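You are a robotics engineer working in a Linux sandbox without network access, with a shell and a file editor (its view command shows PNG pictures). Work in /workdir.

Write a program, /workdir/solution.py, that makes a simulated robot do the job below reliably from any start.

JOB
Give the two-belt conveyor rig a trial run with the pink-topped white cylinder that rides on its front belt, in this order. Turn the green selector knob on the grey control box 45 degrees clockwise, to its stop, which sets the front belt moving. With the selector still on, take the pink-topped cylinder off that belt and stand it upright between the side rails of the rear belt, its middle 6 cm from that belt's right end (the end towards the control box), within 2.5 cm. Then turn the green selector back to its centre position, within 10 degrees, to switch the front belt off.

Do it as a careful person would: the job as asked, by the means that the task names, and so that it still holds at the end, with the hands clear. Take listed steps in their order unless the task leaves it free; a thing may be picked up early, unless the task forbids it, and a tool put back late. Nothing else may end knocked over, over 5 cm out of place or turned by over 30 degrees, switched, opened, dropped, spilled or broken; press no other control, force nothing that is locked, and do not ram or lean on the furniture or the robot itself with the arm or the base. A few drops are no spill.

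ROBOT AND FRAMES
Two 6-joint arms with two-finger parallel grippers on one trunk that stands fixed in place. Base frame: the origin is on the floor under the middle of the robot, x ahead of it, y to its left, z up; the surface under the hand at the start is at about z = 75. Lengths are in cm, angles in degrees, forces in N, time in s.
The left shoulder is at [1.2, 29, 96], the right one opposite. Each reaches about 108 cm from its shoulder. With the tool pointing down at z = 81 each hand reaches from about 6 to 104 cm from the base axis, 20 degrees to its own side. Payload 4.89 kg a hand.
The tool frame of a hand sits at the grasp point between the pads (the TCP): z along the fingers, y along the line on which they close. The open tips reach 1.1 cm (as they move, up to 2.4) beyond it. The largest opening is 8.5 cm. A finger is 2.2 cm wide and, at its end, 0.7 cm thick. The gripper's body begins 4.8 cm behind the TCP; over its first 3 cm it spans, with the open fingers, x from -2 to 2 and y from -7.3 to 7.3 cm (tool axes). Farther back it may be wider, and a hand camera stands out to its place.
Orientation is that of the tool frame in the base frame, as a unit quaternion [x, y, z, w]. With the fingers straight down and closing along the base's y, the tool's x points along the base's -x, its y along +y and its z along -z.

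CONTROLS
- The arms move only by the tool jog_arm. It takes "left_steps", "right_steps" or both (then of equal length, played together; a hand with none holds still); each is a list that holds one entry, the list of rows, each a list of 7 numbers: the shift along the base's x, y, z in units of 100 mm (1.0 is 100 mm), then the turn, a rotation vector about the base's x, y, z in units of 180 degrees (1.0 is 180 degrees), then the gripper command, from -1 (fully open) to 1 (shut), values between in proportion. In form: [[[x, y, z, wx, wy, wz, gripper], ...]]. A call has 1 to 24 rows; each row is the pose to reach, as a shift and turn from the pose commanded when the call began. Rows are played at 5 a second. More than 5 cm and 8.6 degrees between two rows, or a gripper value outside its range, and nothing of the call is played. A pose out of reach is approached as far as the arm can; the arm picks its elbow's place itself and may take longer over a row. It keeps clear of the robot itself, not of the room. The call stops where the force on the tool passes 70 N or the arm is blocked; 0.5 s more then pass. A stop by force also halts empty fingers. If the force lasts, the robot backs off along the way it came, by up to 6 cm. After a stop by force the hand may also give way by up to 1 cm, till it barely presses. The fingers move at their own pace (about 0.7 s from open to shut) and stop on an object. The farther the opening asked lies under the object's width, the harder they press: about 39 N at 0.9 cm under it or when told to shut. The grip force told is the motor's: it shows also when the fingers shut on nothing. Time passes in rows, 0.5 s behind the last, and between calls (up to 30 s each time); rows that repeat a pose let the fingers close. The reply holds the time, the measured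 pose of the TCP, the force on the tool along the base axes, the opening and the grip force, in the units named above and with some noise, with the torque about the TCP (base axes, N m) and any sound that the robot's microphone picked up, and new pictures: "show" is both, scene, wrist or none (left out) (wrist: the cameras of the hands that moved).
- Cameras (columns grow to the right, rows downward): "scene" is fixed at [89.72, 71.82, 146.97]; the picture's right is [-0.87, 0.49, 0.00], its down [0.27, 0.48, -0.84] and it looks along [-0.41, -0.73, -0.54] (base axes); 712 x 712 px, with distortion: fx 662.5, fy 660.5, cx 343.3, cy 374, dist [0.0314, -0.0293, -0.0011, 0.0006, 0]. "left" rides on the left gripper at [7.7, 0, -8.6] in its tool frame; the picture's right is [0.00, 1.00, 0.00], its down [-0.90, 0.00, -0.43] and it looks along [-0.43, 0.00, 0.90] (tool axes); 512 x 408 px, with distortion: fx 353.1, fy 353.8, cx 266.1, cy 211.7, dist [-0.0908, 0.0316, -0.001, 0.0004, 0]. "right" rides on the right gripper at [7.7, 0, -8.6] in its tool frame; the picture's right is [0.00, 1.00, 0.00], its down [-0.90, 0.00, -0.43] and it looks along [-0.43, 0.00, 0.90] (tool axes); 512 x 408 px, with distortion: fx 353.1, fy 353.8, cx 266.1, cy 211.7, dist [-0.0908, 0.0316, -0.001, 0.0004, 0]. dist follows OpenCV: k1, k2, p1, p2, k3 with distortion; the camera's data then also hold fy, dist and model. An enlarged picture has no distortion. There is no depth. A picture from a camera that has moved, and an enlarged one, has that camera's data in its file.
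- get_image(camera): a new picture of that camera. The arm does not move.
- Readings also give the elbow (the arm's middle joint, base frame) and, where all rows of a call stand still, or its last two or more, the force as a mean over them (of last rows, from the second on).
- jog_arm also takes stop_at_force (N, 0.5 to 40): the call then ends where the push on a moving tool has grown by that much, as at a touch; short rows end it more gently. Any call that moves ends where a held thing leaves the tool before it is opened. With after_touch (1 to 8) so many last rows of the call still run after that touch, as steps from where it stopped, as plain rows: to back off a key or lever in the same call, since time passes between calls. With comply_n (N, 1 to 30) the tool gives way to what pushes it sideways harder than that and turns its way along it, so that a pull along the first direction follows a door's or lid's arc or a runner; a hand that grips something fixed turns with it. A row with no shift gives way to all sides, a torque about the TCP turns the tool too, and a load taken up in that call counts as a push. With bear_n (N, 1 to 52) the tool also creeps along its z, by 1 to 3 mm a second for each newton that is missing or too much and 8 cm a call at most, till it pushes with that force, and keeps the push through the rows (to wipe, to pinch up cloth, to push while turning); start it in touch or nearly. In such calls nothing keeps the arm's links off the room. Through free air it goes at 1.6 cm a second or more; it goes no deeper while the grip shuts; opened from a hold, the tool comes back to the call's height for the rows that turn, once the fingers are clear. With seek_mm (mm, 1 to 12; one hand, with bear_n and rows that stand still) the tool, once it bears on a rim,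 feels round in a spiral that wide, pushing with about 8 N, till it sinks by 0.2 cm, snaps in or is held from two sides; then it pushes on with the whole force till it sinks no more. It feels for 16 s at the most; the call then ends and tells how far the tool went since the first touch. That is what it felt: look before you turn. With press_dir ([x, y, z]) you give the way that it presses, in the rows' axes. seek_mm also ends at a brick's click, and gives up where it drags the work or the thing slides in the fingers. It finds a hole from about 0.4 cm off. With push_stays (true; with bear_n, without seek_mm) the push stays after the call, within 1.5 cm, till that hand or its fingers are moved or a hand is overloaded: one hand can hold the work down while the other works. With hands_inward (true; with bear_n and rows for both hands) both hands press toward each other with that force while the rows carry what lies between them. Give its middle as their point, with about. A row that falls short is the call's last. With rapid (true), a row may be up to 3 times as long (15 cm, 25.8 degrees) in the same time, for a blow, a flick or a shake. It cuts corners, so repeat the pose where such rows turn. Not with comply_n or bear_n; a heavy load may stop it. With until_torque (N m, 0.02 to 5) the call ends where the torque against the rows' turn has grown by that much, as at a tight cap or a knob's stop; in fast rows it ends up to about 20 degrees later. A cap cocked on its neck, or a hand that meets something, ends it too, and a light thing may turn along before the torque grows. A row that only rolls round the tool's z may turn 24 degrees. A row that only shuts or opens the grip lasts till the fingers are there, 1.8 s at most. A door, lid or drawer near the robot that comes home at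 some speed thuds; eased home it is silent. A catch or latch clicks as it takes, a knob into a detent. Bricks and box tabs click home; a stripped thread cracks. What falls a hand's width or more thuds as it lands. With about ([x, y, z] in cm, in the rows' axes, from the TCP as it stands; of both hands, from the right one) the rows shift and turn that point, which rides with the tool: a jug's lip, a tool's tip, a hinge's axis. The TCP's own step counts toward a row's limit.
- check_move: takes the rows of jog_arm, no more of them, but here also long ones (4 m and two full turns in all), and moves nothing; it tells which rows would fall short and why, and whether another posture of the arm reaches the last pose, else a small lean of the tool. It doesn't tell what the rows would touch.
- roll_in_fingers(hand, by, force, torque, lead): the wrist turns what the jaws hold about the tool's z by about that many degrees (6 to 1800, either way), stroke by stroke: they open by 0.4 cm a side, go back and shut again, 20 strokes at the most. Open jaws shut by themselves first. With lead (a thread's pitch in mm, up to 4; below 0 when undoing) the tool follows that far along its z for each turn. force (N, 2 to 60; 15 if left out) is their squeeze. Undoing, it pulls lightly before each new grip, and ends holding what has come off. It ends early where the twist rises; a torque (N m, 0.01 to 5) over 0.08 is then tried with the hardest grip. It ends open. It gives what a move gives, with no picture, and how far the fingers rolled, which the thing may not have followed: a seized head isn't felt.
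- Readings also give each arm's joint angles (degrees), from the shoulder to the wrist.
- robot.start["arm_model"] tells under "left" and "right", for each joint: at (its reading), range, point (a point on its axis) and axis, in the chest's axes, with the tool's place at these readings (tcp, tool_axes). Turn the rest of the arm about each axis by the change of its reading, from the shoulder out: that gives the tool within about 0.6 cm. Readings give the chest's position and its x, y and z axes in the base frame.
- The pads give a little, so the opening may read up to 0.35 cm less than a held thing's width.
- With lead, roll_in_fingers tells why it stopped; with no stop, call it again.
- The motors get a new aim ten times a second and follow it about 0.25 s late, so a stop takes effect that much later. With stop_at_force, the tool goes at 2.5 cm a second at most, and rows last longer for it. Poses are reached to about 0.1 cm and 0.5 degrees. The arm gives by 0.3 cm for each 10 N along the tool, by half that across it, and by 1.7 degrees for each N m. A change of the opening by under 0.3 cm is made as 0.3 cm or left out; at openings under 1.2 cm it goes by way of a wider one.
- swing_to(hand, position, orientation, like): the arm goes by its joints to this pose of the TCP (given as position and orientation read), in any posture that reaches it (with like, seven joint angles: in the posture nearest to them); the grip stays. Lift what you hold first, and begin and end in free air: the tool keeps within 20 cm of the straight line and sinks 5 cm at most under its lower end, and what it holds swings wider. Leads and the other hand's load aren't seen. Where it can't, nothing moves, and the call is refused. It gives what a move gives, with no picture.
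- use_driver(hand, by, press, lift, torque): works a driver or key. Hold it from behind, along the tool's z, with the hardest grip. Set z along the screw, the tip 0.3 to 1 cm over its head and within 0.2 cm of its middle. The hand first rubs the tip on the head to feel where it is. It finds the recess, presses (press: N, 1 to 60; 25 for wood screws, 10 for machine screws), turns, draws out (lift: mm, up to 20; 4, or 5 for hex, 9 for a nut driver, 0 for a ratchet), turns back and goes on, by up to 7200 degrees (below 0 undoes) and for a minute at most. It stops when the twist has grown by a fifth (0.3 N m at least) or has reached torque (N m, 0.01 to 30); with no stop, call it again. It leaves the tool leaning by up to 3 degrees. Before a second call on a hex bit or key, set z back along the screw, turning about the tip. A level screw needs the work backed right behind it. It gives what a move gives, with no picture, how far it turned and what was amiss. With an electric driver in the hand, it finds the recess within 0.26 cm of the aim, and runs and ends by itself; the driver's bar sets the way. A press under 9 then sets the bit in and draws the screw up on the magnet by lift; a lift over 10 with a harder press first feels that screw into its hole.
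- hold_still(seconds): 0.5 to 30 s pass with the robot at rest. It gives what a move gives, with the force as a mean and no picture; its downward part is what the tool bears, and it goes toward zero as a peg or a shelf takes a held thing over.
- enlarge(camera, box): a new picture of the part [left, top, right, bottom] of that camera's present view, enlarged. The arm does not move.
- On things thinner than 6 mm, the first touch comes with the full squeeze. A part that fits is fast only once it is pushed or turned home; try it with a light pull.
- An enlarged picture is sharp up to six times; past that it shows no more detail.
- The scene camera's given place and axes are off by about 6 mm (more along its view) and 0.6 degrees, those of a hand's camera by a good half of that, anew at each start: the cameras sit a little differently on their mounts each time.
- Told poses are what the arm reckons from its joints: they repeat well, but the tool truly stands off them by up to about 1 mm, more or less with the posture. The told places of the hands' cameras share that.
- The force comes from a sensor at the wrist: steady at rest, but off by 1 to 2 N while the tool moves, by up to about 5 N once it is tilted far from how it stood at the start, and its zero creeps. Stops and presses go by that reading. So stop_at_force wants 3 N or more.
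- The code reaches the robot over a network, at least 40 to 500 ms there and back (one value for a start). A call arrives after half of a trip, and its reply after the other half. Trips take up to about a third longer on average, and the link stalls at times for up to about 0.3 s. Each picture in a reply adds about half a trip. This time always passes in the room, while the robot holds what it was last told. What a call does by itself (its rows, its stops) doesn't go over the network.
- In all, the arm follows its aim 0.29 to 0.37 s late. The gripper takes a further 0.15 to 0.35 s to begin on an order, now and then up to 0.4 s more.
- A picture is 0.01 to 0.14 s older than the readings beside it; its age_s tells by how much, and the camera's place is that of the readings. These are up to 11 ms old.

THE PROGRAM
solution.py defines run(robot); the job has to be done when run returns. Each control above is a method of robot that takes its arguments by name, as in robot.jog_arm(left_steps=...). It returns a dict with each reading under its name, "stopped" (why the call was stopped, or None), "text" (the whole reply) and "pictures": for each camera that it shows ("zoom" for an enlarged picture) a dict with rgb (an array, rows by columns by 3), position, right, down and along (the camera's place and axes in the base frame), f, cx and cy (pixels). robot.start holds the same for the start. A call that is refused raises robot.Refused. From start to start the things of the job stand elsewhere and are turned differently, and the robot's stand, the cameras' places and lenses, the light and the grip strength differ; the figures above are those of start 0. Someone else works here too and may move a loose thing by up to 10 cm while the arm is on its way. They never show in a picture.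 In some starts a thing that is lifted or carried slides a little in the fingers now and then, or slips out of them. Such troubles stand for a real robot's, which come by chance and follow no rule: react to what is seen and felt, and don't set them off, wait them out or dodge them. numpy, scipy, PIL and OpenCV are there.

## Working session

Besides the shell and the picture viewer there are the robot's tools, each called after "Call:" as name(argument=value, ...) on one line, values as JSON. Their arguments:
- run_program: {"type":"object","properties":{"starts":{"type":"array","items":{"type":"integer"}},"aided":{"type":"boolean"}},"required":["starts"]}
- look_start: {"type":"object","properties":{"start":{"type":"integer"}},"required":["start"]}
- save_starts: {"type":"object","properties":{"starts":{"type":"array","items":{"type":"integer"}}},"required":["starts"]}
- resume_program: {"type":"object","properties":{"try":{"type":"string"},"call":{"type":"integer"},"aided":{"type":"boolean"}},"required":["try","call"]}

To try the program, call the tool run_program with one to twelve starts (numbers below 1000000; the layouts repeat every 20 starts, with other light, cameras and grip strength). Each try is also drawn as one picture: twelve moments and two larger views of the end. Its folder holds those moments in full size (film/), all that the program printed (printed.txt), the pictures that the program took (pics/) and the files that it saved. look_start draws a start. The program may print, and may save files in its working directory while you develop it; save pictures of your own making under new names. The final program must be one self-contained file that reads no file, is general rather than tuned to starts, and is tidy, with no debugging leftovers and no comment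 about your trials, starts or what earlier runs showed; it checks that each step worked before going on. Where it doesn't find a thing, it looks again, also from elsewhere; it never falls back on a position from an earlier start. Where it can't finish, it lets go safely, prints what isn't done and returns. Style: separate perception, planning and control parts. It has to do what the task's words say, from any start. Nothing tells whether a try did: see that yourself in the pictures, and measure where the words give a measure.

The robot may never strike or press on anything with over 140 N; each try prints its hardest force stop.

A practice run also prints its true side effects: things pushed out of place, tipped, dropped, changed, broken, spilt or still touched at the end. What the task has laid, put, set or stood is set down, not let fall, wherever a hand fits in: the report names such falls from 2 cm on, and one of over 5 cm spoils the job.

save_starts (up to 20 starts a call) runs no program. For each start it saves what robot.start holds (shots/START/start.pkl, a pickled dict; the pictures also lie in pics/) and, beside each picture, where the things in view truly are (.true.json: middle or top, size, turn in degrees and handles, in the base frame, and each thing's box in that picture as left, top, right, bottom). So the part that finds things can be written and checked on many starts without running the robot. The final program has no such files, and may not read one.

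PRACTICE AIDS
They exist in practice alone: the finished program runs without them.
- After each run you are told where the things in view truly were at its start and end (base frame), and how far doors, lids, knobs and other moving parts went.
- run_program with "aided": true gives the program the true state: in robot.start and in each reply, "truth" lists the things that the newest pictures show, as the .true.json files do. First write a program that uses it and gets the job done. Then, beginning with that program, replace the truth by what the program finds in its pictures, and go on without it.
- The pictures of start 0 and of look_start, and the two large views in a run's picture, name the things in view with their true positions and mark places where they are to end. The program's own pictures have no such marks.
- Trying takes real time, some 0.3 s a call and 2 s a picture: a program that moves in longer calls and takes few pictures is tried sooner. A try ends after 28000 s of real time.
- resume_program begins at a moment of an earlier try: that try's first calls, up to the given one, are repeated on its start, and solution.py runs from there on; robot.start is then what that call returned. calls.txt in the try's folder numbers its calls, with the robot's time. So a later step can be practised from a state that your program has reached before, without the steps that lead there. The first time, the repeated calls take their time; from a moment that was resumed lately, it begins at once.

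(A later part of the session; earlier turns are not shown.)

Call:
run_program(starts=[200,201,202,203,204,205,206,207,208,209])

```text
start 200: the program ran to its end; ended at 157 s after 67 calls; force stops 0; side effects: none; picture: runs/016_start200/film.png
truly, at the start (base frame, cm): front belt selector middle [49.6, -32.2, 80.2], turned to 0.0 degrees (shut -45.0, open 45.0); pink-topped cylinder middle [60.0, 33.9, 86.4], turned -90.0 degrees; rear belt right end top [85.0, -6.8, 82.9], turned -90.0 degrees; pink-spot cap middle [60.0, 33.9, 89.6], turned -90.0 degrees; power switch middle [55.9, -31.0, 79.6], turned to 11.0 degrees (shut -11.0, open 11.0); rear belt selector middle [49.6, -38.8, 80.2], turned to 0.0 degrees (shut -45.0, open 45.0); jog button middle [55.9, -43.5, 79.4], slid to -0.0 (shut 0.0, open 0.3); reset button middle [55.9, -47.0, 79.4], slid to -0.0 (shut 0.0, open 0.3); speed dial middle [49.6, -45.4, 80.2], turned to 90.0 degrees (shut 0.0, open 180.0); mains cord middle [67.5, -37.8, 75.7]; emergency stop button middle [55.8, -52.1, 81.9], slid to 0.0 (shut 0.0, open 0.6); laptop lid middle [88.6, -35.4, 88.5], turned to 100.9 degrees (shut 0.0, open 135.0); pin note middle [61.1, -21.1, 75.0], its own corners [[58.7, -17.0, 75.0], [60.6, -25.8, 75.0], [63.6, -25.1, 75.0], [61.7, -16.3, 75.0]], 100% lying open; black laptop middle [75.3, -37.8, 76.0], turned -80.0 degrees; front drive wheel middle [59.0, -11.6, 80.1], turned to 0.0 degrees (shut 0.0, open 360.0); control lead middle [67.9, -13.7, 78.8]
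truly, at the end (base frame, cm): front belt selector middle [49.6, -32.2, 80.2], turned to 0.1 degrees (shut -45.0, open 45.0); pink-topped cylinder middle [85.2, -6.8, 86.4], turned -103.0 degrees; rear belt right end top [85.0, -6.8, 82.9], turned -90.0 degrees; rear belt selector middle [49.6, -38.8, 80.2], turned to 0.0 degrees (shut -45.0, open 45.0); power switch middle [55.9, -31.0, 79.6], turned to 11.0 degrees (shut -11.0, open 11.0); speed dial middle [49.6, -45.4, 80.2], turned to 90.0 degrees (shut 0.0, open 180.0); jog button middle [55.9, -43.5, 79.4], slid to -0.0 (shut 0.0, open 0.3); reset button middle [55.9, -47.0, 79.4], slid to -0.0 (shut 0.0, open 0.3); emergency stop button middle [55.8, -52.1, 81.9], slid to 0.0 (shut 0.0, open 0.6); mode dial middle [49.6, -51.9, 80.2], turned to 0.0 degrees (shut 0.0, open 60.0); speed table note middle [51.9, -22.1, 75.1], its own corners [[46.6, -17.1, 75.0], [46.6, -27.1, 75.0], [57.1, -27.1, 75.0], [57.1, -17.1, 75.0]], 100% lying open; front drive wheel middle [59.0, -11.6, 80.1], turned to 925.2 degrees (shut 0.0, open 360.0); pin note middle [61.1, -21.1, 75.0], its own corners [[58.7, -17.0, 75.0], [60.6, -25.8, 75.0], [63.6, -25.1, 75.0], [61.7, -16.3, 75.0]], 100% lying open; front idler wheel middle [59.1, 35.9, 80.1], turned to 925.2 degrees (shut 0.0, open 360.0); mains cord middle [67.5, -37.8, 75.7]; sensor lead middle [58.4, -12.8, 75.9]
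truly, parts that move: front belt selector turns from -45 (shut) to 45 (open) degrees: 0 at the start, 0 to 45 on the way, 0.1 at the end; power switch turns from -11 (shut) to 11 (open) degrees: 11 at the start, 11 to 11 on the way, 11 at the end; rear belt selector turns from -45 (shut) to 45 (open) degrees: 0 at the start, 0 to 0 on the way, 0 at the end; jog button slides from 0 (shut) to 3 (open) mm: -0 at the start, -0 to -0 on the way, -0 at the end; reset button slides from 0 (shut) to 3 (open) mm: -0 at the start, -0 to -0 on the way, -0 at the end; speed dial turns from 0 (shut) to 180 (open) degrees: 90 at the start, 90 to 90 on the way, 90 at the end; emergency stop button slides from 0 (shut) to 6 (open) mm: 0 at the start, 0 to 0 on the way, 0 at the end; laptop lid turns from 0 (shut) to 135 (open) degrees: 100.9 at the start, 100.9 to 100.9 on the way, 100.9 at the end
Done: turning the green selector on.
Done: standing the cylinder on the rear belt.
Done: turning the green selector back to its centre.

start 201: the program ran to its end; ended at 129 s after 67 calls; force stops 0; side effects: none; picture: runs/016_start201/film.png
truly, at the start (base frame, cm): front belt selector middle [49.6, -37.2, 80.2], turned to 0.0 degrees (shut -45.0, open 45.0); pink-topped cylinder middle [60.0, 28.9, 86.4], turned -90.0 degrees; rear belt right end top [85.1, -11.8, 82.9], turned -90.0 degrees; pink-spot cap middle [60.0, 28.9, 89.6], turned -90.0 degrees; power switch middle [55.9, -36.0, 79.6], turned to 11.0 degrees (shut -11.0, open 11.0); jog button middle [55.9, -48.5, 79.4], slid to -0.0 (shut 0.0, open 0.3); rear belt selector middle [49.6, -43.8, 80.2], turned to 0.0 degrees (shut -45.0, open 45.0); emergency stop button middle [55.8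, -57.1, 81.9], slid to 0.0 (shut 0.0, open 0.6); reset button middle [55.9, -52.0, 79.4], slid to -0.0 (shut 0.0, open 0.3); speed dial middle [49.6, -50.4, 80.2], turned to 90.0 degrees (shut 0.0, open 180.0); mains cord middle [67.5, -42.8, 75.7]; laptop lid middle [88.6, -40.4, 88.5], turned to 100.9 degrees (shut 0.0, open 135.0); mode dial middle [49.6, -56.9, 80.2], turned to 0.0 degrees (shut 0.0, open 60.0); front drive wheel middle [59.1, -16.6, 80.1], turned to 0.0 degrees (shut 0.0, open 360.0); black laptop middle [75.3, -42.8, 76.0], turned -80.0 degrees; front idler wheel middle [59.1, 30.9, 80.1], turned to 0.0 degrees (shut 0.0, open 360.0)
truly, at the end (base frame, cm): front belt selector middle [49.6, -37.2, 80.2], turned to 0.0 degrees (shut -45.0, open 45.0); pink-topped cylinder middle [85.0, -11.9, 86.4], turned -97.0 degrees; rear belt right end top [85.1, -11.8, 82.9], turned -90.0 degrees; rear belt selector middle [49.6, -43.8, 80.2], turned to 0.0 degrees (shut -45.0, open 45.0); power switch middle [55.9, -36.0, 79.6], turned to 11.0 degrees (shut -11.0, open 11.0); speed dial middle [49.6, -50.4, 80.2], turned to 90.0 degrees (shut 0.0, open 180.0); jog button middle [55.9, -48.5, 79.4], slid to -0.0 (shut 0.0, open 0.3); reset button middle [55.9, -52.0, 79.4], slid to -0.0 (shut 0.0, open 0.3); emergency stop button middle [55.8, -57.1, 81.9], slid to 0.0 (shut 0.0, open 0.6); mode dial middle [49.6, -56.9, 80.2], turned to 0.0 degrees (shut 0.0, open 60.0); speed table note middle [51.9, -27.1, 75.1], its own corners [[46.7, -22.1, 75.0], [46.6, -32.1, 75.0], [57.1, -32.1, 75.0], [57.2, -22.1, 75.0]], 100% lying open; front drive wheel middle [59.1, -16.6, 80.1], turned to 925.2 degrees (shut 0.0, open 360.0); pin note middle [61.2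, -26.1, 75.0], its own corners [[58.7, -22.0, 75.0], [60.6, -30.8, 75.0], [63.6, -30.1, 75.0], [61.7, -21.3, 75.0]], 100% lying open; mains cord middle [67.5, -42.8, 75.7]; front idler wheel middle [59.1, 30.9, 80.1], turned to 925.2 degrees (shut 0.0, open 360.0); sensor lead middle [58.4, -17.8, 75.9]
truly, parts that move: front belt selector turns from -45 (shut) to 45 (open) degrees: 0 at the start, -0.1 to 45 on the way, 0 at the end; power switch turns from -11 (shut) to 11 (open) degrees: 11 at the start, 11 to 11 on the way, 11 at the end; jog button slides from 0 (shut) to 3 (open) mm: -0 at the start, -0 to -0 on the way, -0 at the end; rear belt selector turns from -45 (shut) to 45 (open) degrees: 0 at the start, 0 to 0 on the way, 0 at the end; emergency stop button slides from 0 (shut) to 6 (open) mm: 0 at the start, 0 to 0 on the way, 0 at the end; reset button slides from 0 (shut) to 3 (open) mm: -0 at the start, -0 to -0 on the way, -0 at the end; speed dial turns from 0 (shut) to 180 (open) degrees: 90 at the start, 90 to 90 on the way, 90 at the end; laptop lid turns from 0 (shut) to 135 (open) degrees: 100.9 at the start, 100.9 to 100.9 on the way, 100.9 at the end
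Done: turning the green selector on.
Done: standing the cylinder on the rear belt.
Done: turning the green selector back to its centre.

start 202: the program ran to its end; ended at 135 s after 67 calls; force stops 0; side effects: none; picture: runs/016_start202/film.png
truly, at the start (base frame, cm): front belt selector middle [49.6, -37.2, 80.2], turned to 0.0 degrees (shut -45.0, open 45.0); pink-topped cylinder middle [60.0, 28.9, 86.4], turned -90.0 degrees; rear belt right end top [85.1, -11.8, 82.9], turned -90.0 degrees; pink-spot cap middle [60.0, 28.9, 89.6], turned -90.0 degrees; power switch middle [55.9, -36.0, 79.6], turned to 11.0 degrees (shut -11.0, open 11.0); front idler wheel middle [59.1, 30.9, 80.1], turned to 0.0 degrees (shut 0.0, open 360.0); rear belt selector middle [49.6, -43.8, 80.2], turned to 0.0 degrees (shut -45.0, open 45.0); jog button middle [55.9, -48.5, 79.4], slid to -0.0 (shut 0.0, open 0.3); speed dial middle [49.6, -50.4, 80.2], turned to 90.0 degrees (shut 0.0, open 180.0); front drive wheel middle [59.1, -16.6, 80.1], turned to 0.0 degrees (shut 0.0, open 360.0); reset button middle [55.9, -52.0, 79.4], slid to -0.0 (shut 0.0, open 0.3); emergency stop button middle [55.8, -57.1, 81.9], slid to 0.0 (shut 0.0, open 0.6); laptop lid middle [88.6, -40.4, 88.5], turned to 100.9 degrees (shut 0.0, open 135.0); control lead middle [67.9, -18.7, 78.8]; pin note middle [61.2, -26.1, 75.0], its own corners [[58.7, -22.0, 75.0], [60.6, -30.8, 75.0], [63.6, -30.1, 75.0], [61.7, -21.3, 75.0]], 100% lying open; mains cord middle [67.5, -42.8, 75.7]
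truly, at the end (base frame, cm): front belt selector middle [49.6, -37.2, 80.2], turned to 0.1 degrees (shut -45.0, open 45.0); pink-topped cylinder middle [84.8, -12.0, 86.4], turned -97.0 degrees; rear belt right end top [85.1, -11.8, 82.9], turned -90.0 degrees; rear belt selector middle [49.6, -43.8, 80.2], turned to 0.0 degrees (shut -45.0, open 45.0); power switch middle [55.9, -36.0, 79.6], turned to 11.0 degrees (shut -11.0, open 11.0); speed dial middle [49.6, -50.4, 80.2], turned to 90.0 degrees (shut 0.0, open 180.0); jog button middle [55.9, -48.5, 79.4], slid to -0.0 (shut 0.0, open 0.3); reset button middle [55.9, -52.0, 79.4], slid to -0.0 (shut 0.0, open 0.3); emergency stop button middle [55.8, -57.1, 81.9], slid to 0.0 (shut 0.0, open 0.6); mode dial middle [49.6, -56.9, 80.2], turned to 0.0 degrees (shut 0.0, open 60.0); speed table note middle [51.9, -27.1, 75.1], its own corners [[46.7, -22.1, 75.0], [46.6, -32.1, 75.0], [57.1, -32.1, 75.0], [57.2, -22.1, 75.0]], 100% lying open; front drive wheel middle [59.1, -16.6, 80.1], turned to 925.2 degrees (shut 0.0, open 360.0); pin note middle [61.2, -26.1, 75.0], its own corners [[58.7, -22.0, 75.0], [60.6, -30.8, 75.0], [63.6, -30.1, 75.0], [61.7, -21.3, 75.0]], 100% lying open; mains cord middle [67.5, -42.8, 75.7]; front idler wheel middle [59.1, 30.9, 80.1], turned to 925.2 degrees (shut 0.0, open 360.0); sensor lead middle [58.4, -17.8, 75.9]
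truly, parts that move: front belt selector turns from -45 (shut) to 45 (open) degrees: 0 at the start, -0.1 to 45 on the way, 0.1 at the end; power switch turns from -11 (shut) to 11 (open) degrees: 11 at the start, 11 to 11 on the way, 11 at the end; front idler wheel turns from 0 (shut) to 360 (open) degrees: 0 at the start, 0 to 925.2 on the way, 925.2 at the end; rear belt selector turns from -45 (shut) to 45 (open) degrees: 0 at the start, 0 to 0 on the way, 0 at the end; jog button slides from 0 (shut) to 3 (open) mm: -0 at the start, -0 to -0 on the way, -0 at the end; speed dial turns from 0 (shut) to 180 (open) degrees: 90 at the start, 90 to 90 on the way, 90 at the end; front drive wheel turns from 0 (shut) to 360 (open) degrees: 0 at the start, 0 to 925.2 on the way, 925.2 at the end; reset button slides from 0 (shut) to 3 (open) mm: -0 at the start, -0 to -0 on the way, -0 at the end
Done: turning the green selector on.
Done: standing the cylinder on the rear belt.
Done: turning the green selector back to its centre.

start 203: the program ran to its end; ended at 133 s after 67 calls; force stops 0; side effects: none; picture: runs/016_start203/film.png
truly, at the start (base frame, cm): front belt selector middle [49.6, -32.2, 80.2], turned to 0.0 degrees (shut -45.0, open 45.0); pink-topped cylinder middle [60.0, 33.9, 86.4], turned -90.0 degrees; rear belt right end top [85.1, -6.8, 82.9], turned -90.0 degrees; emergency stop button middle [55.8, -52.1, 81.9], slid to 0.0 (shut 0.0, open 0.6); jog button middle [55.9, -43.5, 79.4], slid to -0.0 (shut 0.0, open 0.3); reset button middle [55.9, -47.0, 79.4], slid to -0.0 (shut 0.0, open 0.3); laptop lid middle [88.6, -35.4, 88.5], turned to 100.9 degrees (shut 0.0, open 135.0); pink-spot cap middle [60.0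, 33.9, 89.6], turned -90.0 degrees; speed dial middle [49.6, -45.4, 80.2], turned to 90.0 degrees (shut 0.0, open 180.0); power switch middle [55.9, -31.0, 79.6], turned to 11.0 degrees (shut -11.0, open 11.0); rear belt selector middle [49.6, -38.8, 80.2], turned to 0.0 degrees (shut -45.0, open 45.0); mains cord middle [67.5, -37.8, 75.7]; yellow-spot cap middle [57.9, -61.7, 82.1], turned 10.0 degrees; mode dial middle [49.6, -51.9, 80.2], turned to 0.0 degrees (shut 0.0, open 60.0); black laptop middle [75.3, -37.8, 76.0], turned -80.0 degrees; yellow-topped cylinder middle [57.9, -61.7, 78.9], turned 10.0 degrees
truly, at the end (base frame, cm): front belt selector middle [49.6, -32.2, 80.2], turned to 0.3 degrees (shut -45.0, open 45.0); pink-topped cylinder middle [84.8, -6.9, 86.4], turned -100.0 degrees; rear belt right end top [85.1, -6.8, 82.9], turned -90.0 degrees; rear belt selector middle [49.6, -38.8, 80.2], turned to 0.0 degrees (shut -45.0, open 45.0); power switch middle [55.9, -31.0, 79.6], turned to 11.0 degrees (shut -11.0, open 11.0); speed dial middle [49.6, -45.4, 80.2], turned to 90.0 degrees (shut 0.0, open 180.0); jog button middle [55.9, -43.5, 79.4], slid to -0.0 (shut 0.0, open 0.3); reset button middle [55.9, -47.0, 79.4], slid to -0.0 (shut 0.0, open 0.3); emergency stop button middle [55.8, -52.1, 81.9], slid to 0.0 (shut 0.0, open 0.6); mode dial middle [49.6, -51.9, 80.2], turned to 0.0 degrees (shut 0.0, open 60.0); speed table note middle [51.9, -22.1, 75.1], its own corners [[46.7, -17.1, 75.0], [46.6, -27.1, 75.0], [57.1, -27.1, 75.0], [57.2, -17.1, 75.0]], 100% lying open; front drive wheel middle [59.1, -11.6, 80.1], turned to 925.2 degrees (shut 0.0, open 360.0); pin note middle [61.2, -21.1, 75.0], its own corners [[58.7, -17.0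, 75.0], [60.6, -25.8, 75.0], [63.6, -25.1, 75.0], [61.7, -16.3, 75.0]], 100% lying open; front idler wheel middle [59.1, 35.9, 80.1], turned to 925.2 degrees (shut 0.0, open 360.0); mains cord middle [67.5, -37.8, 75.7]; sensor lead middle [58.4, -12.8, 75.9]
truly, parts that move: front belt selector turns from -45 (shut) to 45 (open) degrees: 0 at the start, 0 to 45 on the way, 0.3 at the end; emergency stop button slides from 0 (shut) to 6 (open) mm: 0 at the start, 0 to 0 on the way, 0 at the end; jog button slides from 0 (shut) to 3 (open) mm: -0 at the start, -0 to -0 on the way, -0 at the end; reset button slides from 0 (shut) to 3 (open) mm: -0 at the start, -0 to -0 on the way, -0 at the end; laptop lid turns from 0 (shut) to 135 (open) degrees: 100.9 at the start, 100.9 to 100.9 on the way, 100.9 at the end; speed dial turns from 0 (shut) to 180 (open) degrees: 90 at the start, 90 to 90 on the way, 90 at the end; power switch turns from -11 (shut) to 11 (open) degrees: 11 at the start, 11 to 11 on the way, 11 at the end; rear belt selector turns from -45 (shut) to 45 (open) degrees: 0 at the start, 0 to 0 on the way, 0 at the end
Done: turning the green selector on.
Done: standing the cylinder on the rear belt.
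Done: turning the green selector back to its centre.

start 204: the program ran to its end; ended at 161 s after 67 calls; force stops 0; side effects: none; picture: runs/016_start204/film.png
truly, at the start (base frame, cm): front belt selector middle [59.6, -27.2, 80.2], turned to 0.0 degrees (shut -45.0, open 45.0); pink-topped cylinder middle [70.0, 38.9, 86.4], turned -90.0 degrees; rear belt right end top [95.0, -1.8, 82.9], turned -90.0 degrees; pink-spot cap middle [70.0, 38.9, 89.6], turned -90.0 degrees; rear belt selector middle [59.6, -33.8, 80.2], turned to 0.0 degrees (shut -45.0, open 45.0); power switch middle [65.9, -26.0, 79.6], turned to 11.0 degrees (shut -11.0, open 11.0); speed dial middle [59.6, -40.4, 80.2], turned to 90.0 degrees (shut 0.0, open 180.0); speed table note middle [61.9, -17.1, 75.1], its own corners [[56.6, -12.1, 75.0], [56.6, -22.1, 75.0], [67.1, -22.1, 75.0], [67.1, -12.1, 75.0]], 100% lying open; jog button middle [65.9, -38.5, 79.4], slid to -0.0 (shut 0.0, open 0.3); front drive wheel middle [69.1, -6.6, 80.1], turned to 0.0 degrees (shut 0.0, open 360.0); reset button middle [65.9, -42.0, 79.4], slid to -0.0 (shut 0.0, open 0.3); mode dial middle [59.6, -46.9, 80.2], turned to 0.0 degrees (shut 0.0, open 60.0); emergency stop button middle [65.8, -47.1, 81.9], slid to 0.0 (shut 0.0, open 0.6); sensor lead middle [68.4, -7.8, 75.9]; pin note middle [71.1, -16.1, 75.0], its own corners [[68.7, -12.0, 75.0], [70.6, -20.8, 75.0], [73.6, -20.1, 75.0], [71.7, -11.3, 75.0]], 100% lying open; control lead middle [77.9, -8.7, 78.8]
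truly, at the end (base frame, cm): front belt selector middle [59.6, -27.2, 80.2], turned to 0.1 degrees (shut -45.0, open 45.0); pink-topped cylinder middle [94.9, -2.0, 86.4], turned -98.0 degrees; rear belt right end top [95.0, -1.8, 82.9], turned -90.0 degrees; rear belt selector middle [59.6, -33.8, 80.2], turned to 0.0 degrees (shut -45.0, open 45.0); power switch middle [65.9, -26.0, 79.6], turned to 11.0 degrees (shut -11.0, open 11.0); speed dial middle [59.6, -40.4, 80.2], turned to 90.0 degrees (shut 0.0, open 180.0); jog button middle [65.9, -38.5, 79.4], slid to -0.0 (shut 0.0, open 0.3); reset button middle [65.9, -42.0, 79.4], slid to -0.0 (shut 0.0, open 0.3); emergency stop button middle [65.8, -47.1, 81.9], slid to 0.0 (shut 0.0, open 0.6); mode dial middle [59.6, -46.9, 80.2], turned to 0.0 degrees (shut 0.0, open 60.0); speed table note middle [61.9, -17.1, 75.1], its own corners [[56.6, -12.1, 75.0], [56.6, -22.1, 75.0], [67.1, -22.1, 75.0], [67.1, -12.1, 75.0]], 100% lying open; front drive wheel middle [69.1, -6.6, 80.1], turned to 925.2 degrees (shut 0.0, open 360.0); pin note middle [71.1, -16.1, 75.0], its own corners [[68.7, -12.0, 75.0], [70.6, -20.8, 75.0], [73.6, -20.1, 75.0], [71.7, -11.3, 75.0]], 100% lying open; mains cord middle [77.5, -32.8, 75.7]; sensor lead middle [68.4, -7.8, 75.9]; blue-spot cap middle [61.1, -56.7, 82.1], turned -90.0 degrees
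truly, parts that move: front belt selector turns from -45 (shut) to 45 (open) degrees: 0 at the start, -0.3 to 45 on the way, 0.1 at the end; rear belt selector turns from -45 (shut) to 45 (open) degrees: 0 at the start, 0 to 0 on the way, 0 at the end; power switch turns from -11 (shut) to 11 (open) degrees: 11 at the start, 11 to 11 on the way, 11 at the end; speed dial turns from 0 (shut) to 180 (open) degrees: 90 at the start, 90 to 90 on the way, 90 at the end; jog button slides from 0 (shut) to 3 (open) mm: -0 at the start, -0 to -0 on the way, -0 at the end; front drive wheel turns from 0 (shut) to 360 (open) degrees: 0 at the start, 0 to 925.2 on the way, 925.2 at the end; reset button slides from 0 (shut) to 3 (open) mm: -0 at the start, -0 to -0 on the way, -0 at the end; mode dial turns from 0 (shut) to 60 (open) degrees: 0 at the start, 0 to 0 on the way, 0 at the end
Done: turning the green selector on.
Done: standing the cylinder on the rear belt.
Done: turning the green selector back to its centre.

start 205: the program ran to its end; ended at 152 s after 68 calls; force stops 0; side effects: none; picture: runs/016_start205/film.png
truly, at the start (base frame, cm): front belt selector middle [49.6, -22.2, 80.2], turned to 0.0 degrees (shut -45.0, open 45.0); pink-topped cylinder middle [60.0, 43.9, 86.4], turned -90.0 degrees; rear belt right end top [85.1, 3.2, 82.9], turned -90.0 degrees; rear belt selector middle [49.6, -28.8, 80.2], turned to 0.0 degrees (shut -45.0, open 45.0); power switch middle [55.9, -21.0, 79.6], turned to 11.0 degrees (shut -11.0, open 11.0); jog button middle [55.9, -33.5, 79.4], slid to -0.0 (shut 0.0, open 0.3); speed dial middle [49.6, -35.4, 80.2], turned to 90.0 degrees (shut 0.0, open 180.0); emergency stop button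 middle [55.8, -42.1, 81.9], slid to 0.0 (shut 0.0, open 0.6); reset button middle [55.9, -37.0, 79.4], slid to -0.0 (shut 0.0, open 0.3); mode dial middle [49.6, -41.9, 80.2], turned to 0.0 degrees (shut 0.0, open 60.0); pink-spot cap middle [60.0, 43.9, 89.6], turned -90.0 degrees; mains cord middle [67.5, -27.8, 75.7]; yellow-spot cap middle [57.9, -51.7, 82.1], turned 10.0 degrees; blue-spot cap middle [51.1, -51.7, 82.1], turned -90.0 degrees; laptop lid middle [88.6, -25.4, 88.5], turned to 100.9 degrees (shut 0.0, open 135.0); front drive wheel middle [59.1, -1.6, 80.1], turned to 0.0 degrees (shut 0.0, open 360.0)
truly, at the end (base frame, cm): front belt selector middle [49.6, -22.2, 80.2], turned to -0.1 degrees (shut -45.0, open 45.0); pink-topped cylinder middle [84.8, 3.1, 86.4], turned -79.0 degrees; rear belt right end top [85.1, 3.2, 82.9], turned -90.0 degrees; rear belt selector middle [49.6, -28.8, 80.2], turned to 0.0 degrees (shut -45.0, open 45.0); power switch middle [55.9, -21.0, 79.6], turned to 11.0 degrees (shut -11.0, open 11.0); speed dial middle [49.6, -35.4, 80.2], turned to 90.0 degrees (shut 0.0, open 180.0); jog button middle [55.9, -33.5, 79.4], slid to -0.0 (shut 0.0, open 0.3); reset button middle [55.9, -37.0, 79.4], slid to -0.0 (shut 0.0, open 0.3); emergency stop button middle [55.8, -42.1, 81.9], slid to 0.0 (shut 0.0, open 0.6); mode dial middle [49.6, -41.9, 80.2], turned to 0.0 degrees (shut 0.0, open 60.0); speed table note middle [51.9, -12.1, 75.1], its own corners [[46.6, -7.1, 75.0], [46.6, -17.1, 75.0], [57.1, -17.1, 75.0], [57.1, -7.1, 75.0]], 100% lying open; front drive wheel middle [59.1, -1.6, 80.1], turned to 925.2 degrees (shut 0.0, open 360.0); pin note middle [61.1, -11.1, 75.0], its own corners [[58.7, -7.0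, 75.0], [60.6, -15.8, 75.0], [63.6, -15.1, 75.0], [61.7, -6.3, 75.0]], 100% lying open; front idler wheel middle [59.1, 45.9, 80.1], turned to 925.2 degrees (shut 0.0, open 360.0); mains cord middle [67.5, -27.8, 75.7]; sensor lead middle [58.4, -2.8, 75.9]
truly, parts that move: front belt selector turns from -45 (shut) to 45 (open) degrees: 0 at the start, -0.4 to 45 on the way, -0.1 at the end; rear belt selector turns from -45 (shut) to 45 (open) degrees: 0 at the start, 0 to 0 on the way, 0 at the end; power switch turns from -11 (shut) to 11 (open) degrees: 11 at the start, 11 to 11 on the way, 11 at the end; jog button slides from 0 (shut) to 3 (open) mm: -0 at the start, -0 to -0 on the way, -0 at the end; speed dial turns from 0 (shut) to 180 (open) degrees: 90 at the start, 90 to 90 on the way, 90 at the end; emergency stop button slides from 0 (shut) to 6 (open) mm: 0 at the start, 0 to 0 on the way, 0 at the end; reset button slides from 0 (shut) to 3 (open) mm: -0 at the start, -0 to -0 on the way, -0 at the end; mode dial turns from 0 (shut) to 60 (open) degrees: 0 at the start, 0 to 0 on the way, 0 at the end
Done: turning the green selector on.
Done: standing the cylinder on the rear belt.
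Done: turning the green selector back to its centre.

start 206: the program ran to its end; ended at 134 s after 67 calls; force stops 0; side effects: none; picture: runs/016_start206/film.png
truly, at the start (base frame, cm): front belt selector middle [59.6, -27.2, 80.2], turned to 0.0 degrees (shut -45.0, open 45.0); pink-topped cylinder middle [70.0, 38.9, 86.4], turned -90.0 degrees; rear belt right end top [95.0, -1.8, 82.9], turned -90.0 degrees; pink-spot cap middle [70.0, 38.9, 89.6], turned -90.0 degrees; rear belt selector middle [59.6, -33.8, 80.2], turned to 0.0 degrees (shut -45.0, open 45.0); power switch middle [65.9, -26.0, 79.6], turned to 11.0 degrees (shut -11.0, open 11.0); speed dial middle [59.6, -40.4, 80.2], turned to 90.0 degrees (shut 0.0, open 180.0); speed table note middle [61.9, -17.1, 75.1], its own corners [[56.6, -12.1, 75.0], [56.6, -22.1, 75.0], [67.1, -22.1, 75.0], [67.1, -12.1, 75.0]], 100% lying open; jog button middle [65.9, -38.5, 79.4], slid to -0.0 (shut 0.0, open 0.3); front drive wheel middle [69.1, -6.6, 80.1], turned to 0.0 degrees (shut 0.0, open 360.0); reset button middle [65.9, -42.0, 79.4], slid to -0.0 (shut 0.0, open 0.3); mode dial middle [59.6, -46.9, 80.2], turned to 0.0 degrees (shut 0.0, open 60.0); emergency stop button middle [65.8, -47.1, 81.9], slid to 0.0 (shut 0.0, open 0.6); pin note middle [71.1, -16.1, 75.0], its own corners [[68.7, -12.0, 75.0], [70.6, -20.8, 75.0], [73.6, -20.1, 75.0], [71.7, -11.3, 75.0]], 100% lying open; front idler wheel middle [69.1, 40.9, 80.1], turned to 0.0 degrees (shut 0.0, open 360.0); sensor lead middle [68.4, -7.8, 75.9]
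truly, at the end (base frame, cm): front belt selector middle [59.6, -27.2, 80.2], turned to 0.1 degrees (shut -45.0, open 45.0); pink-topped cylinder middle [94.7, -1.9, 86.4], turned -98.0 degrees; rear belt right end top [95.0, -1.8, 82.9], turned -90.0 degrees; rear belt selector middle [59.6, -33.8, 80.2], turned to 0.0 degrees (shut -45.0, open 45.0); power switch middle [65.9, -26.0, 79.6], turned to 11.0 degrees (shut -11.0, open 11.0); speed dial middle [59.6, -40.4, 80.2], turned to 90.0 degrees (shut 0.0, open 180.0); jog button middle [65.9, -38.5, 79.4], slid to -0.0 (shut 0.0, open 0.3); reset button middle [65.9, -42.0, 79.4], slid to -0.0 (shut 0.0, open 0.3); emergency stop button middle [65.8, -47.1, 81.9], slid to 0.0 (shut 0.0, open 0.6); mode dial middle [59.6, -46.9, 80.2], turned to 0.0 degrees (shut 0.0, open 60.0); speed table note middle [61.9, -17.1, 75.1], its own corners [[56.6, -12.1, 75.0], [56.6, -22.1, 75.0], [67.1, -22.1, 75.0], [67.1, -12.1, 75.0]], 100% lying open; front drive wheel middle [69.1, -6.6, 80.1], turned to 925.2 degrees (shut 0.0, open 360.0); pin note middle [71.1, -16.1, 75.0], its own corners [[68.7, -12.0, 75.0], [70.6, -20.8, 75.0], [73.6, -20.1, 75.0], [71.7, -11.3, 75.0]], 100% lying open; mains cord middle [77.5, -32.8, 75.7]; sensor lead middle [68.4, -7.8, 75.9]; blue-spot cap middle [61.1, -56.7, 82.1], turned -90.0 degrees
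truly, parts that move: front belt selector turns from -45 (shut) to 45 (open) degrees: 0 at the start, -0.2 to 45 on the way, 0.1 at the end; rear belt selector turns from -45 (shut) to 45 (open) degrees: 0 at the start, 0 to 0 on the way, 0 at the end; power switch turns from -11 (shut) to 11 (open) degrees: 11 at the start, 11 to 11 on the way, 11 at the end; speed dial turns from 0 (shut) to 180 (open) degrees: 90 at the start, 90 to 90 on the way, 90 at the end; jog button slides from 0 (shut) to 3 (open) mm: -0 at the start, -0 to -0 on the way, -0 at the end; front drive wheel turns from 0 (shut) to 360 (open) degrees: 0 at the start, 0 to 925.2 on the way, 925.2 at the end; reset button slides from 0 (shut) to 3 (open) mm: -0 at the start, -0 to -0 on the way, -0 at the end; mode dial turns from 0 (shut) to 60 (open) degrees: 0 at the start, 0 to 0 on the way, 0 at the end
Done: turning the green selector on.
Done: standing the cylinder on the rear belt.
Done: turning the green selector back to its centre.

start 207: the program ran to its end; ended at 132 s after 66 calls; force stops 0; side effects: none; picture: runs/016_start207/film.png
truly, at the start (base frame, cm): front belt selector middle [59.6, -32.2, 80.2], turned to 0.0 degrees (shut -45.0, open 45.0); pink-topped cylinder middle [70.0, 33.9, 86.4], turned -90.0 degrees; rear belt right end top [95.1, -6.8, 82.9], turned -90.0 degrees; pink-spot cap middle [70.0, 33.9, 89.6], turned -90.0 degrees; rear belt selector middle [59.6, -38.8, 80.2], turned to 0.0 degrees (shut -45.0, open 45.0); power switch middle [65.9, -31.0, 79.6], turned to 11.0 degrees (shut -11.0, open 11.0); jog button middle [65.9, -43.5, 79.4], slid to -0.0 (shut 0.0, open 0.3); speed dial middle [59.6, -45.4, 80.2], turned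 to 90.0 degrees (shut 0.0, open 180.0); reset button middle [65.9, -47.0, 79.4], slid to -0.0 (shut 0.0, open 0.3); emergency stop button middle [65.8, -52.1, 81.9], slid to 0.0 (shut 0.0, open 0.6); mode dial middle [59.6, -51.9, 80.2], turned to 0.0 degrees (shut 0.0, open 60.0); front idler wheel middle [69.1, 35.9, 80.1], turned to 0.0 degrees (shut 0.0, open 360.0); mains cord middle [77.5, -37.8, 75.7]; speed table note middle [61.9, -22.1, 75.1], its own corners [[56.7, -17.1, 75.0], [56.6, -27.1, 75.0], [67.1, -27.1, 75.0], [67.2, -17.1, 75.0]], 100% lying open; pin note middle [71.2, -21.1, 75.0], its own corners [[68.7, -17.0, 75.0], [70.6, -25.8, 75.0], [73.6, -25.1, 75.0], [71.7, -16.3, 75.0]], 100% lying open; front drive wheel middle [69.1, -11.6, 80.1], turned to 0.0 degrees (shut 0.0, open 360.0)
truly, at the end (base frame, cm): front belt selector middle [59.6, -32.2, 80.2], turned to 0.1 degrees (shut -45.0, open 45.0); pink-topped cylinder middle [94.8, -6.9, 86.4], turned -97.0 degrees; rear belt right end top [95.1, -6.8, 82.9], turned -90.0 degrees; rear belt selector middle [59.6, -38.8, 80.2], turned to 0.0 degrees (shut -45.0, open 45.0); power switch middle [65.9, -31.0, 79.6], turned to 11.0 degrees (shut -11.0, open 11.0); speed dial middle [59.6, -45.4, 80.2], turned to 90.0 degrees (shut 0.0, open 180.0); jog button middle [65.9, -43.5, 79.4], slid to -0.0 (shut 0.0, open 0.3); reset button middle [65.9, -47.0, 79.4], slid to -0.0 (shut 0.0, open 0.3); emergency stop button middle [65.8, -52.1, 81.9], slid to 0.0 (shut 0.0, open 0.6); mode dial middle [59.6, -51.9, 80.2], turned to 0.0 degrees (shut 0.0, open 60.0); speed table note middle [61.9, -22.1, 75.1], its own corners [[56.7, -17.1, 75.0], [56.6, -27.1, 75.0], [67.1, -27.1, 75.0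], [67.2, -17.1, 75.0]], 100% lying open; front drive wheel middle [69.1, -11.6, 80.1], turned to 925.2 degrees (shut 0.0, open 360.0); pin note middle [71.2, -21.1, 75.0], its own corners [[68.7, -17.0, 75.0], [70.6, -25.8, 75.0], [73.6, -25.1, 75.0], [71.7, -16.3, 75.0]], 100% lying open; mains cord middle [77.5, -37.8, 75.7]; sensor lead middle [68.4, -12.8, 75.9]; blue-spot cap middle [61.1, -61.7, 82.1], turned -90.0 degrees
truly, parts that move: front belt selector turns from -45 (shut) to 45 (open) degrees: 0 at the start, 0 to 45 on the way, 0.1 at the end; rear belt selector turns from -45 (shut) to 45 (open) degrees: 0 at the start, 0 to 0 on the way, 0 at the end; power switch turns from -11 (shut) to 11 (open) degrees: 11 at the start, 11 to 11 on the way, 11 at the end; jog button slides from 0 (shut) to 3 (open) mm: -0 at the start, -0 to -0 on the way, -0 at the end; speed dial turns from 0 (shut) to 180 (open) degrees: 90 at the start, 90 to 90 on the way, 90 at the end; reset button slides from 0 (shut) to 3 (open) mm: -0 at the start, -0 to -0 on the way, -0 at the end; emergency stop button slides from 0 (shut) to 6 (open) mm: 0 at the start, 0 to 0 on the way, 0 at the end; mode dial turns from 0 (shut) to 60 (open) degrees: 0 at the start, 0 to 0 on the way, 0 at the end
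Done: turning the green selector on.
Done: standing the cylinder on the rear belt.
Done: turning the green selector back to its centre.

start 208: the program ran to its end; ended at 162 s after 66 calls; force stops 0; side effects: none; picture: runs/016_start208/film.png
truly, at the start (base frame, cm): front belt selector middle [59.6, -42.2, 80.2], turned to 0.0 degrees (shut -45.0, open 45.0); pink-topped cylinder middle [70.0, 23.9, 86.4], turned -90.0 degrees; rear belt right end top [95.1, -16.8, 82.9], turned -90.0 degrees; pink-spot cap middle [70.0, 23.9, 89.6], turned -90.0 degrees; rear belt selector middle [59.6, -48.8, 80.2], turned to 0.0 degrees (shut -45.0, open 45.0); speed dial middle [59.6, -55.4, 80.2], turned to 90.0 degrees (shut 0.0, open 180.0); front idler wheel middle [69.1, 25.9, 80.1], turned to 0.0 degrees (shut 0.0, open 360.0); power switch middle [65.9, -41.0, 79.6], turned to 11.0 degrees (shut -11.0, open 11.0); mode dial middle [59.6, -61.9, 80.2], turned to 0.0 degrees (shut 0.0, open 60.0); jog button middle [65.9, -53.5, 79.4], slid to -0.0 (shut 0.0, open 0.3); emergency stop button middle [65.8, -62.1, 81.9], slid to 0.0 (shut 0.0, open 0.6); reset button middle [65.9, -57.0, 79.4], slid to -0.0 (shut 0.0, open 0.3); front drive wheel middle [69.1, -21.6, 80.1], turned to 0.0 degrees (shut 0.0, open 360.0); blue-spot cap middle [61.1, -71.7, 82.1], turned -90.0 degrees; speed table note middle [61.9, -32.1, 75.1], its own corners [[56.7, -27.1, 75.0], [56.6, -37.1, 75.0], [67.1, -37.1, 75.0], [67.2, -27.1, 75.0]], 100% lying open; sensor lead middle [68.4, -22.8, 75.9]
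truly, at the end (base frame, cm): front belt selector middle [59.6, -42.2, 80.2], turned to 0.1 degrees (shut -45.0, open 45.0); pink-topped cylinder middle [94.9, -16.9, 86.4], turned -94.0 degrees; rear belt right end top [95.1, -16.8, 82.9], turned -90.0 degrees; rear belt selector middle [59.6, -48.8, 80.2], turned to 0.0 degrees (shut -45.0, open 45.0); power switch middle [65.9, -41.0, 79.6], turned to 11.0 degrees (shut -11.0, open 11.0); speed dial middle [59.6, -55.4, 80.2], turned to 90.0 degrees (shut 0.0, open 180.0); jog button middle [65.9, -53.5, 79.4], slid to -0.0 (shut 0.0, open 0.3); reset button middle [65.9, -57.0, 79.4], slid to -0.0 (shut 0.0, open 0.3); emergency stop button middle [65.8, -62.1, 81.9], slid to 0.0 (shut 0.0, open 0.6); mode dial middle [59.6, -61.9, 80.2], turned to 0.0 degrees (shut 0.0, open 60.0); speed table note middle [61.9, -32.1, 75.1], its own corners [[56.7, -27.1, 75.0], [56.6, -37.1, 75.0], [67.1, -37.1, 75.0], [67.2, -27.1, 75.0]], 100% lying open; front drive wheel middle [69.1, -21.6, 80.1], turned to 925.2 degrees (shut 0.0, open 360.0); pin note middle [71.2, -31.1, 75.0], its own corners [[68.7, -27.0, 75.0], [70.6, -35.8, 75.0], [73.6, -35.1, 75.0], [71.7, -26.3, 75.0]], 100% lying open; mains cord middle [77.5, -47.8, 75.7]; sensor lead middle [68.4, -22.8, 75.9]; control lead middle [77.9, -23.7, 78.8]
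truly, parts that move: front belt selector turns from -45 (shut) to 45 (open) degrees: 0 at the start, -0.3 to 45 on the way, 0.1 at the end; rear belt selector turns from -45 (shut) to 45 (open) degrees: 0 at the start, 0 to 0 on the way, 0 at the end; speed dial turns from 0 (shut) to 180 (open) degrees: 90 at the start, 90 to 90 on the way, 90 at the end; front idler wheel turns from 0 (shut) to 360 (open) degrees: 0 at the start, 0 to 0 on the way, 0 at the end; power switch turns from -11 (shut) to 11 (open) degrees: 11 at the start, 11 to 11 on the way, 11 at the end; mode dial turns from 0 (shut) to 60 (open) degrees: 0 at the start, 0 to 0 on the way, 0 at the end; jog button slides from 0 (shut) to 3 (open) mm: -0 at the start, -0 to -0 on the way, -0 at the end; emergency stop button slides from 0 (shut) to 6 (open) mm: 0 at the start, 0 to 0 on the way, 0 at the end
Done: turning the green selector on.
Done: standing the cylinder on the rear belt.
Done: turning the green selector back to its centre.

start 209: the program ran to its end; ended at 160 s after 67 calls; force stops 0; side effects: none; picture: runs/016_start209/film.png
truly, at the start (base frame, cm): front belt selector middle [49.6, -37.2, 80.2], turned to 0.0 degrees (shut -45.0, open 45.0); pink-topped cylinder middle [60.0, 28.9, 86.4], turned -90.0 degrees; rear belt right end top [85.0, -11.8, 82.9], turned -90.0 degrees; power switch middle [55.9, -36.0, 79.6], turned to 11.0 degrees (shut -11.0, open 11.0); rear belt selector middle [49.6, -43.8, 80.2], turned to 0.0 degrees (shut -45.0, open 45.0); jog button middle [55.9, -48.5, 79.4], slid to -0.0 (shut 0.0, open 0.3); speed dial middle [49.6, -50.4, 80.2], turned to 90.0 degrees (shut 0.0, open 180.0); front drive wheel middle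 [59.0, -16.6, 80.1], turned to 0.0 degrees (shut 0.0, open 360.0); reset button middle [55.9, -52.0, 79.4], slid to -0.0 (shut 0.0, open 0.3); pink-spot cap middle [60.0, 28.9, 89.6], turned -90.0 degrees; speed table note middle [51.9, -27.1, 75.1], its own corners [[46.6, -22.1, 75.0], [46.6, -32.1, 75.0], [57.1, -32.1, 75.0], [57.1, -22.1, 75.0]], 100% lying open; emergency stop button middle [55.8, -57.1, 81.9], slid to 0.0 (shut 0.0, open 0.6); pin note middle [61.1, -26.1, 75.0], its own corners [[58.7, -22.0, 75.0], [60.6, -30.8, 75.0], [63.6, -30.1, 75.0], [61.7, -21.3, 75.0]], 100% lying open; control lead middle [67.9, -18.7, 78.8]; mains cord middle [67.5, -42.8, 75.7]; mode dial middle [49.6, -56.9, 80.2], turned to 0.0 degrees (shut 0.0, open 60.0)
truly, at the end (base frame, cm): front belt selector middle [49.6, -37.2, 80.2], turned to 0.1 degrees (shut -45.0, open 45.0); pink-topped cylinder middle [85.0, -11.8, 86.4], turned -98.0 degrees; rear belt right end top [85.0, -11.8, 82.9], turned -90.0 degrees; rear belt selector middle [49.6, -43.8, 80.2], turned to 0.0 degrees (shut -45.0, open 45.0); power switch middle [55.9, -36.0, 79.6], turned to 11.0 degrees (shut -11.0, open 11.0); speed dial middle [49.6, -50.4, 80.2], turned to 90.0 degrees (shut 0.0, open 180.0); jog button middle [55.9, -48.5, 79.4], slid to -0.0 (shut 0.0, open 0.3); reset button middle [55.9, -52.0, 79.4], slid to -0.0 (shut 0.0, open 0.3); emergency stop button middle [55.8, -57.1, 81.9], slid to 0.0 (shut 0.0, open 0.6); mode dial middle [49.6, -56.9, 80.2], turned to 0.0 degrees (shut 0.0, open 60.0); speed table note middle [51.9, -27.1, 75.1], its own corners [[46.6, -22.1, 75.0], [46.6, -32.1, 75.0], [57.1, -32.1, 75.0], [57.1, -22.1, 75.0]], 100% lying open; front drive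 wheel middle [59.0, -16.6, 80.1], turned to 925.2 degrees (shut 0.0, open 360.0); pin note middle [61.1, -26.1, 75.0], its own corners [[58.7, -22.0, 75.0], [60.6, -30.8, 75.0], [63.6, -30.1, 75.0], [61.7, -21.3, 75.0]], 100% lying open; mains cord middle [67.5, -42.8, 75.7]; front idler wheel middle [59.1, 30.9, 80.1], turned to 925.2 degrees (shut 0.0, open 360.0); sensor lead middle [58.4, -17.8, 75.9]
truly, parts that move: front belt selector turns from -45 (shut) to 45 (open) degrees: 0 at the start, 0 to 45 on the way, 0.1 at the end; power switch turns from -11 (shut) to 11 (open) degrees: 11 at the start, 11 to 11 on the way, 11 at the end; rear belt selector turns from -45 (shut) to 45 (open) degrees: 0 at the start, 0 to 0 on the way, 0 at the end; jog button slides from 0 (shut) to 3 (open) mm: -0 at the start, -0 to -0 on the way, -0 at the end; speed dial turns from 0 (shut) to 180 (open) degrees: 90 at the start, 90 to 90 on the way, 90 at the end; front drive wheel turns from 0 (shut) to 360 (open) degrees: 0 at the start, 0 to 925.2 on the way, 925.2 at the end; reset button slides from 0 (shut) to 3 (open) mm: -0 at the start, -0 to -0 on the way, -0 at the end; emergency stop button slides from 0 (shut) to 6 (open) mm: 0 at the start, 0 to 0 on the way, 0 at the end
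Done: turning the green selector on.
Done: standing the cylinder on the rear belt.
Done: turning the green selector back to its centre.
```

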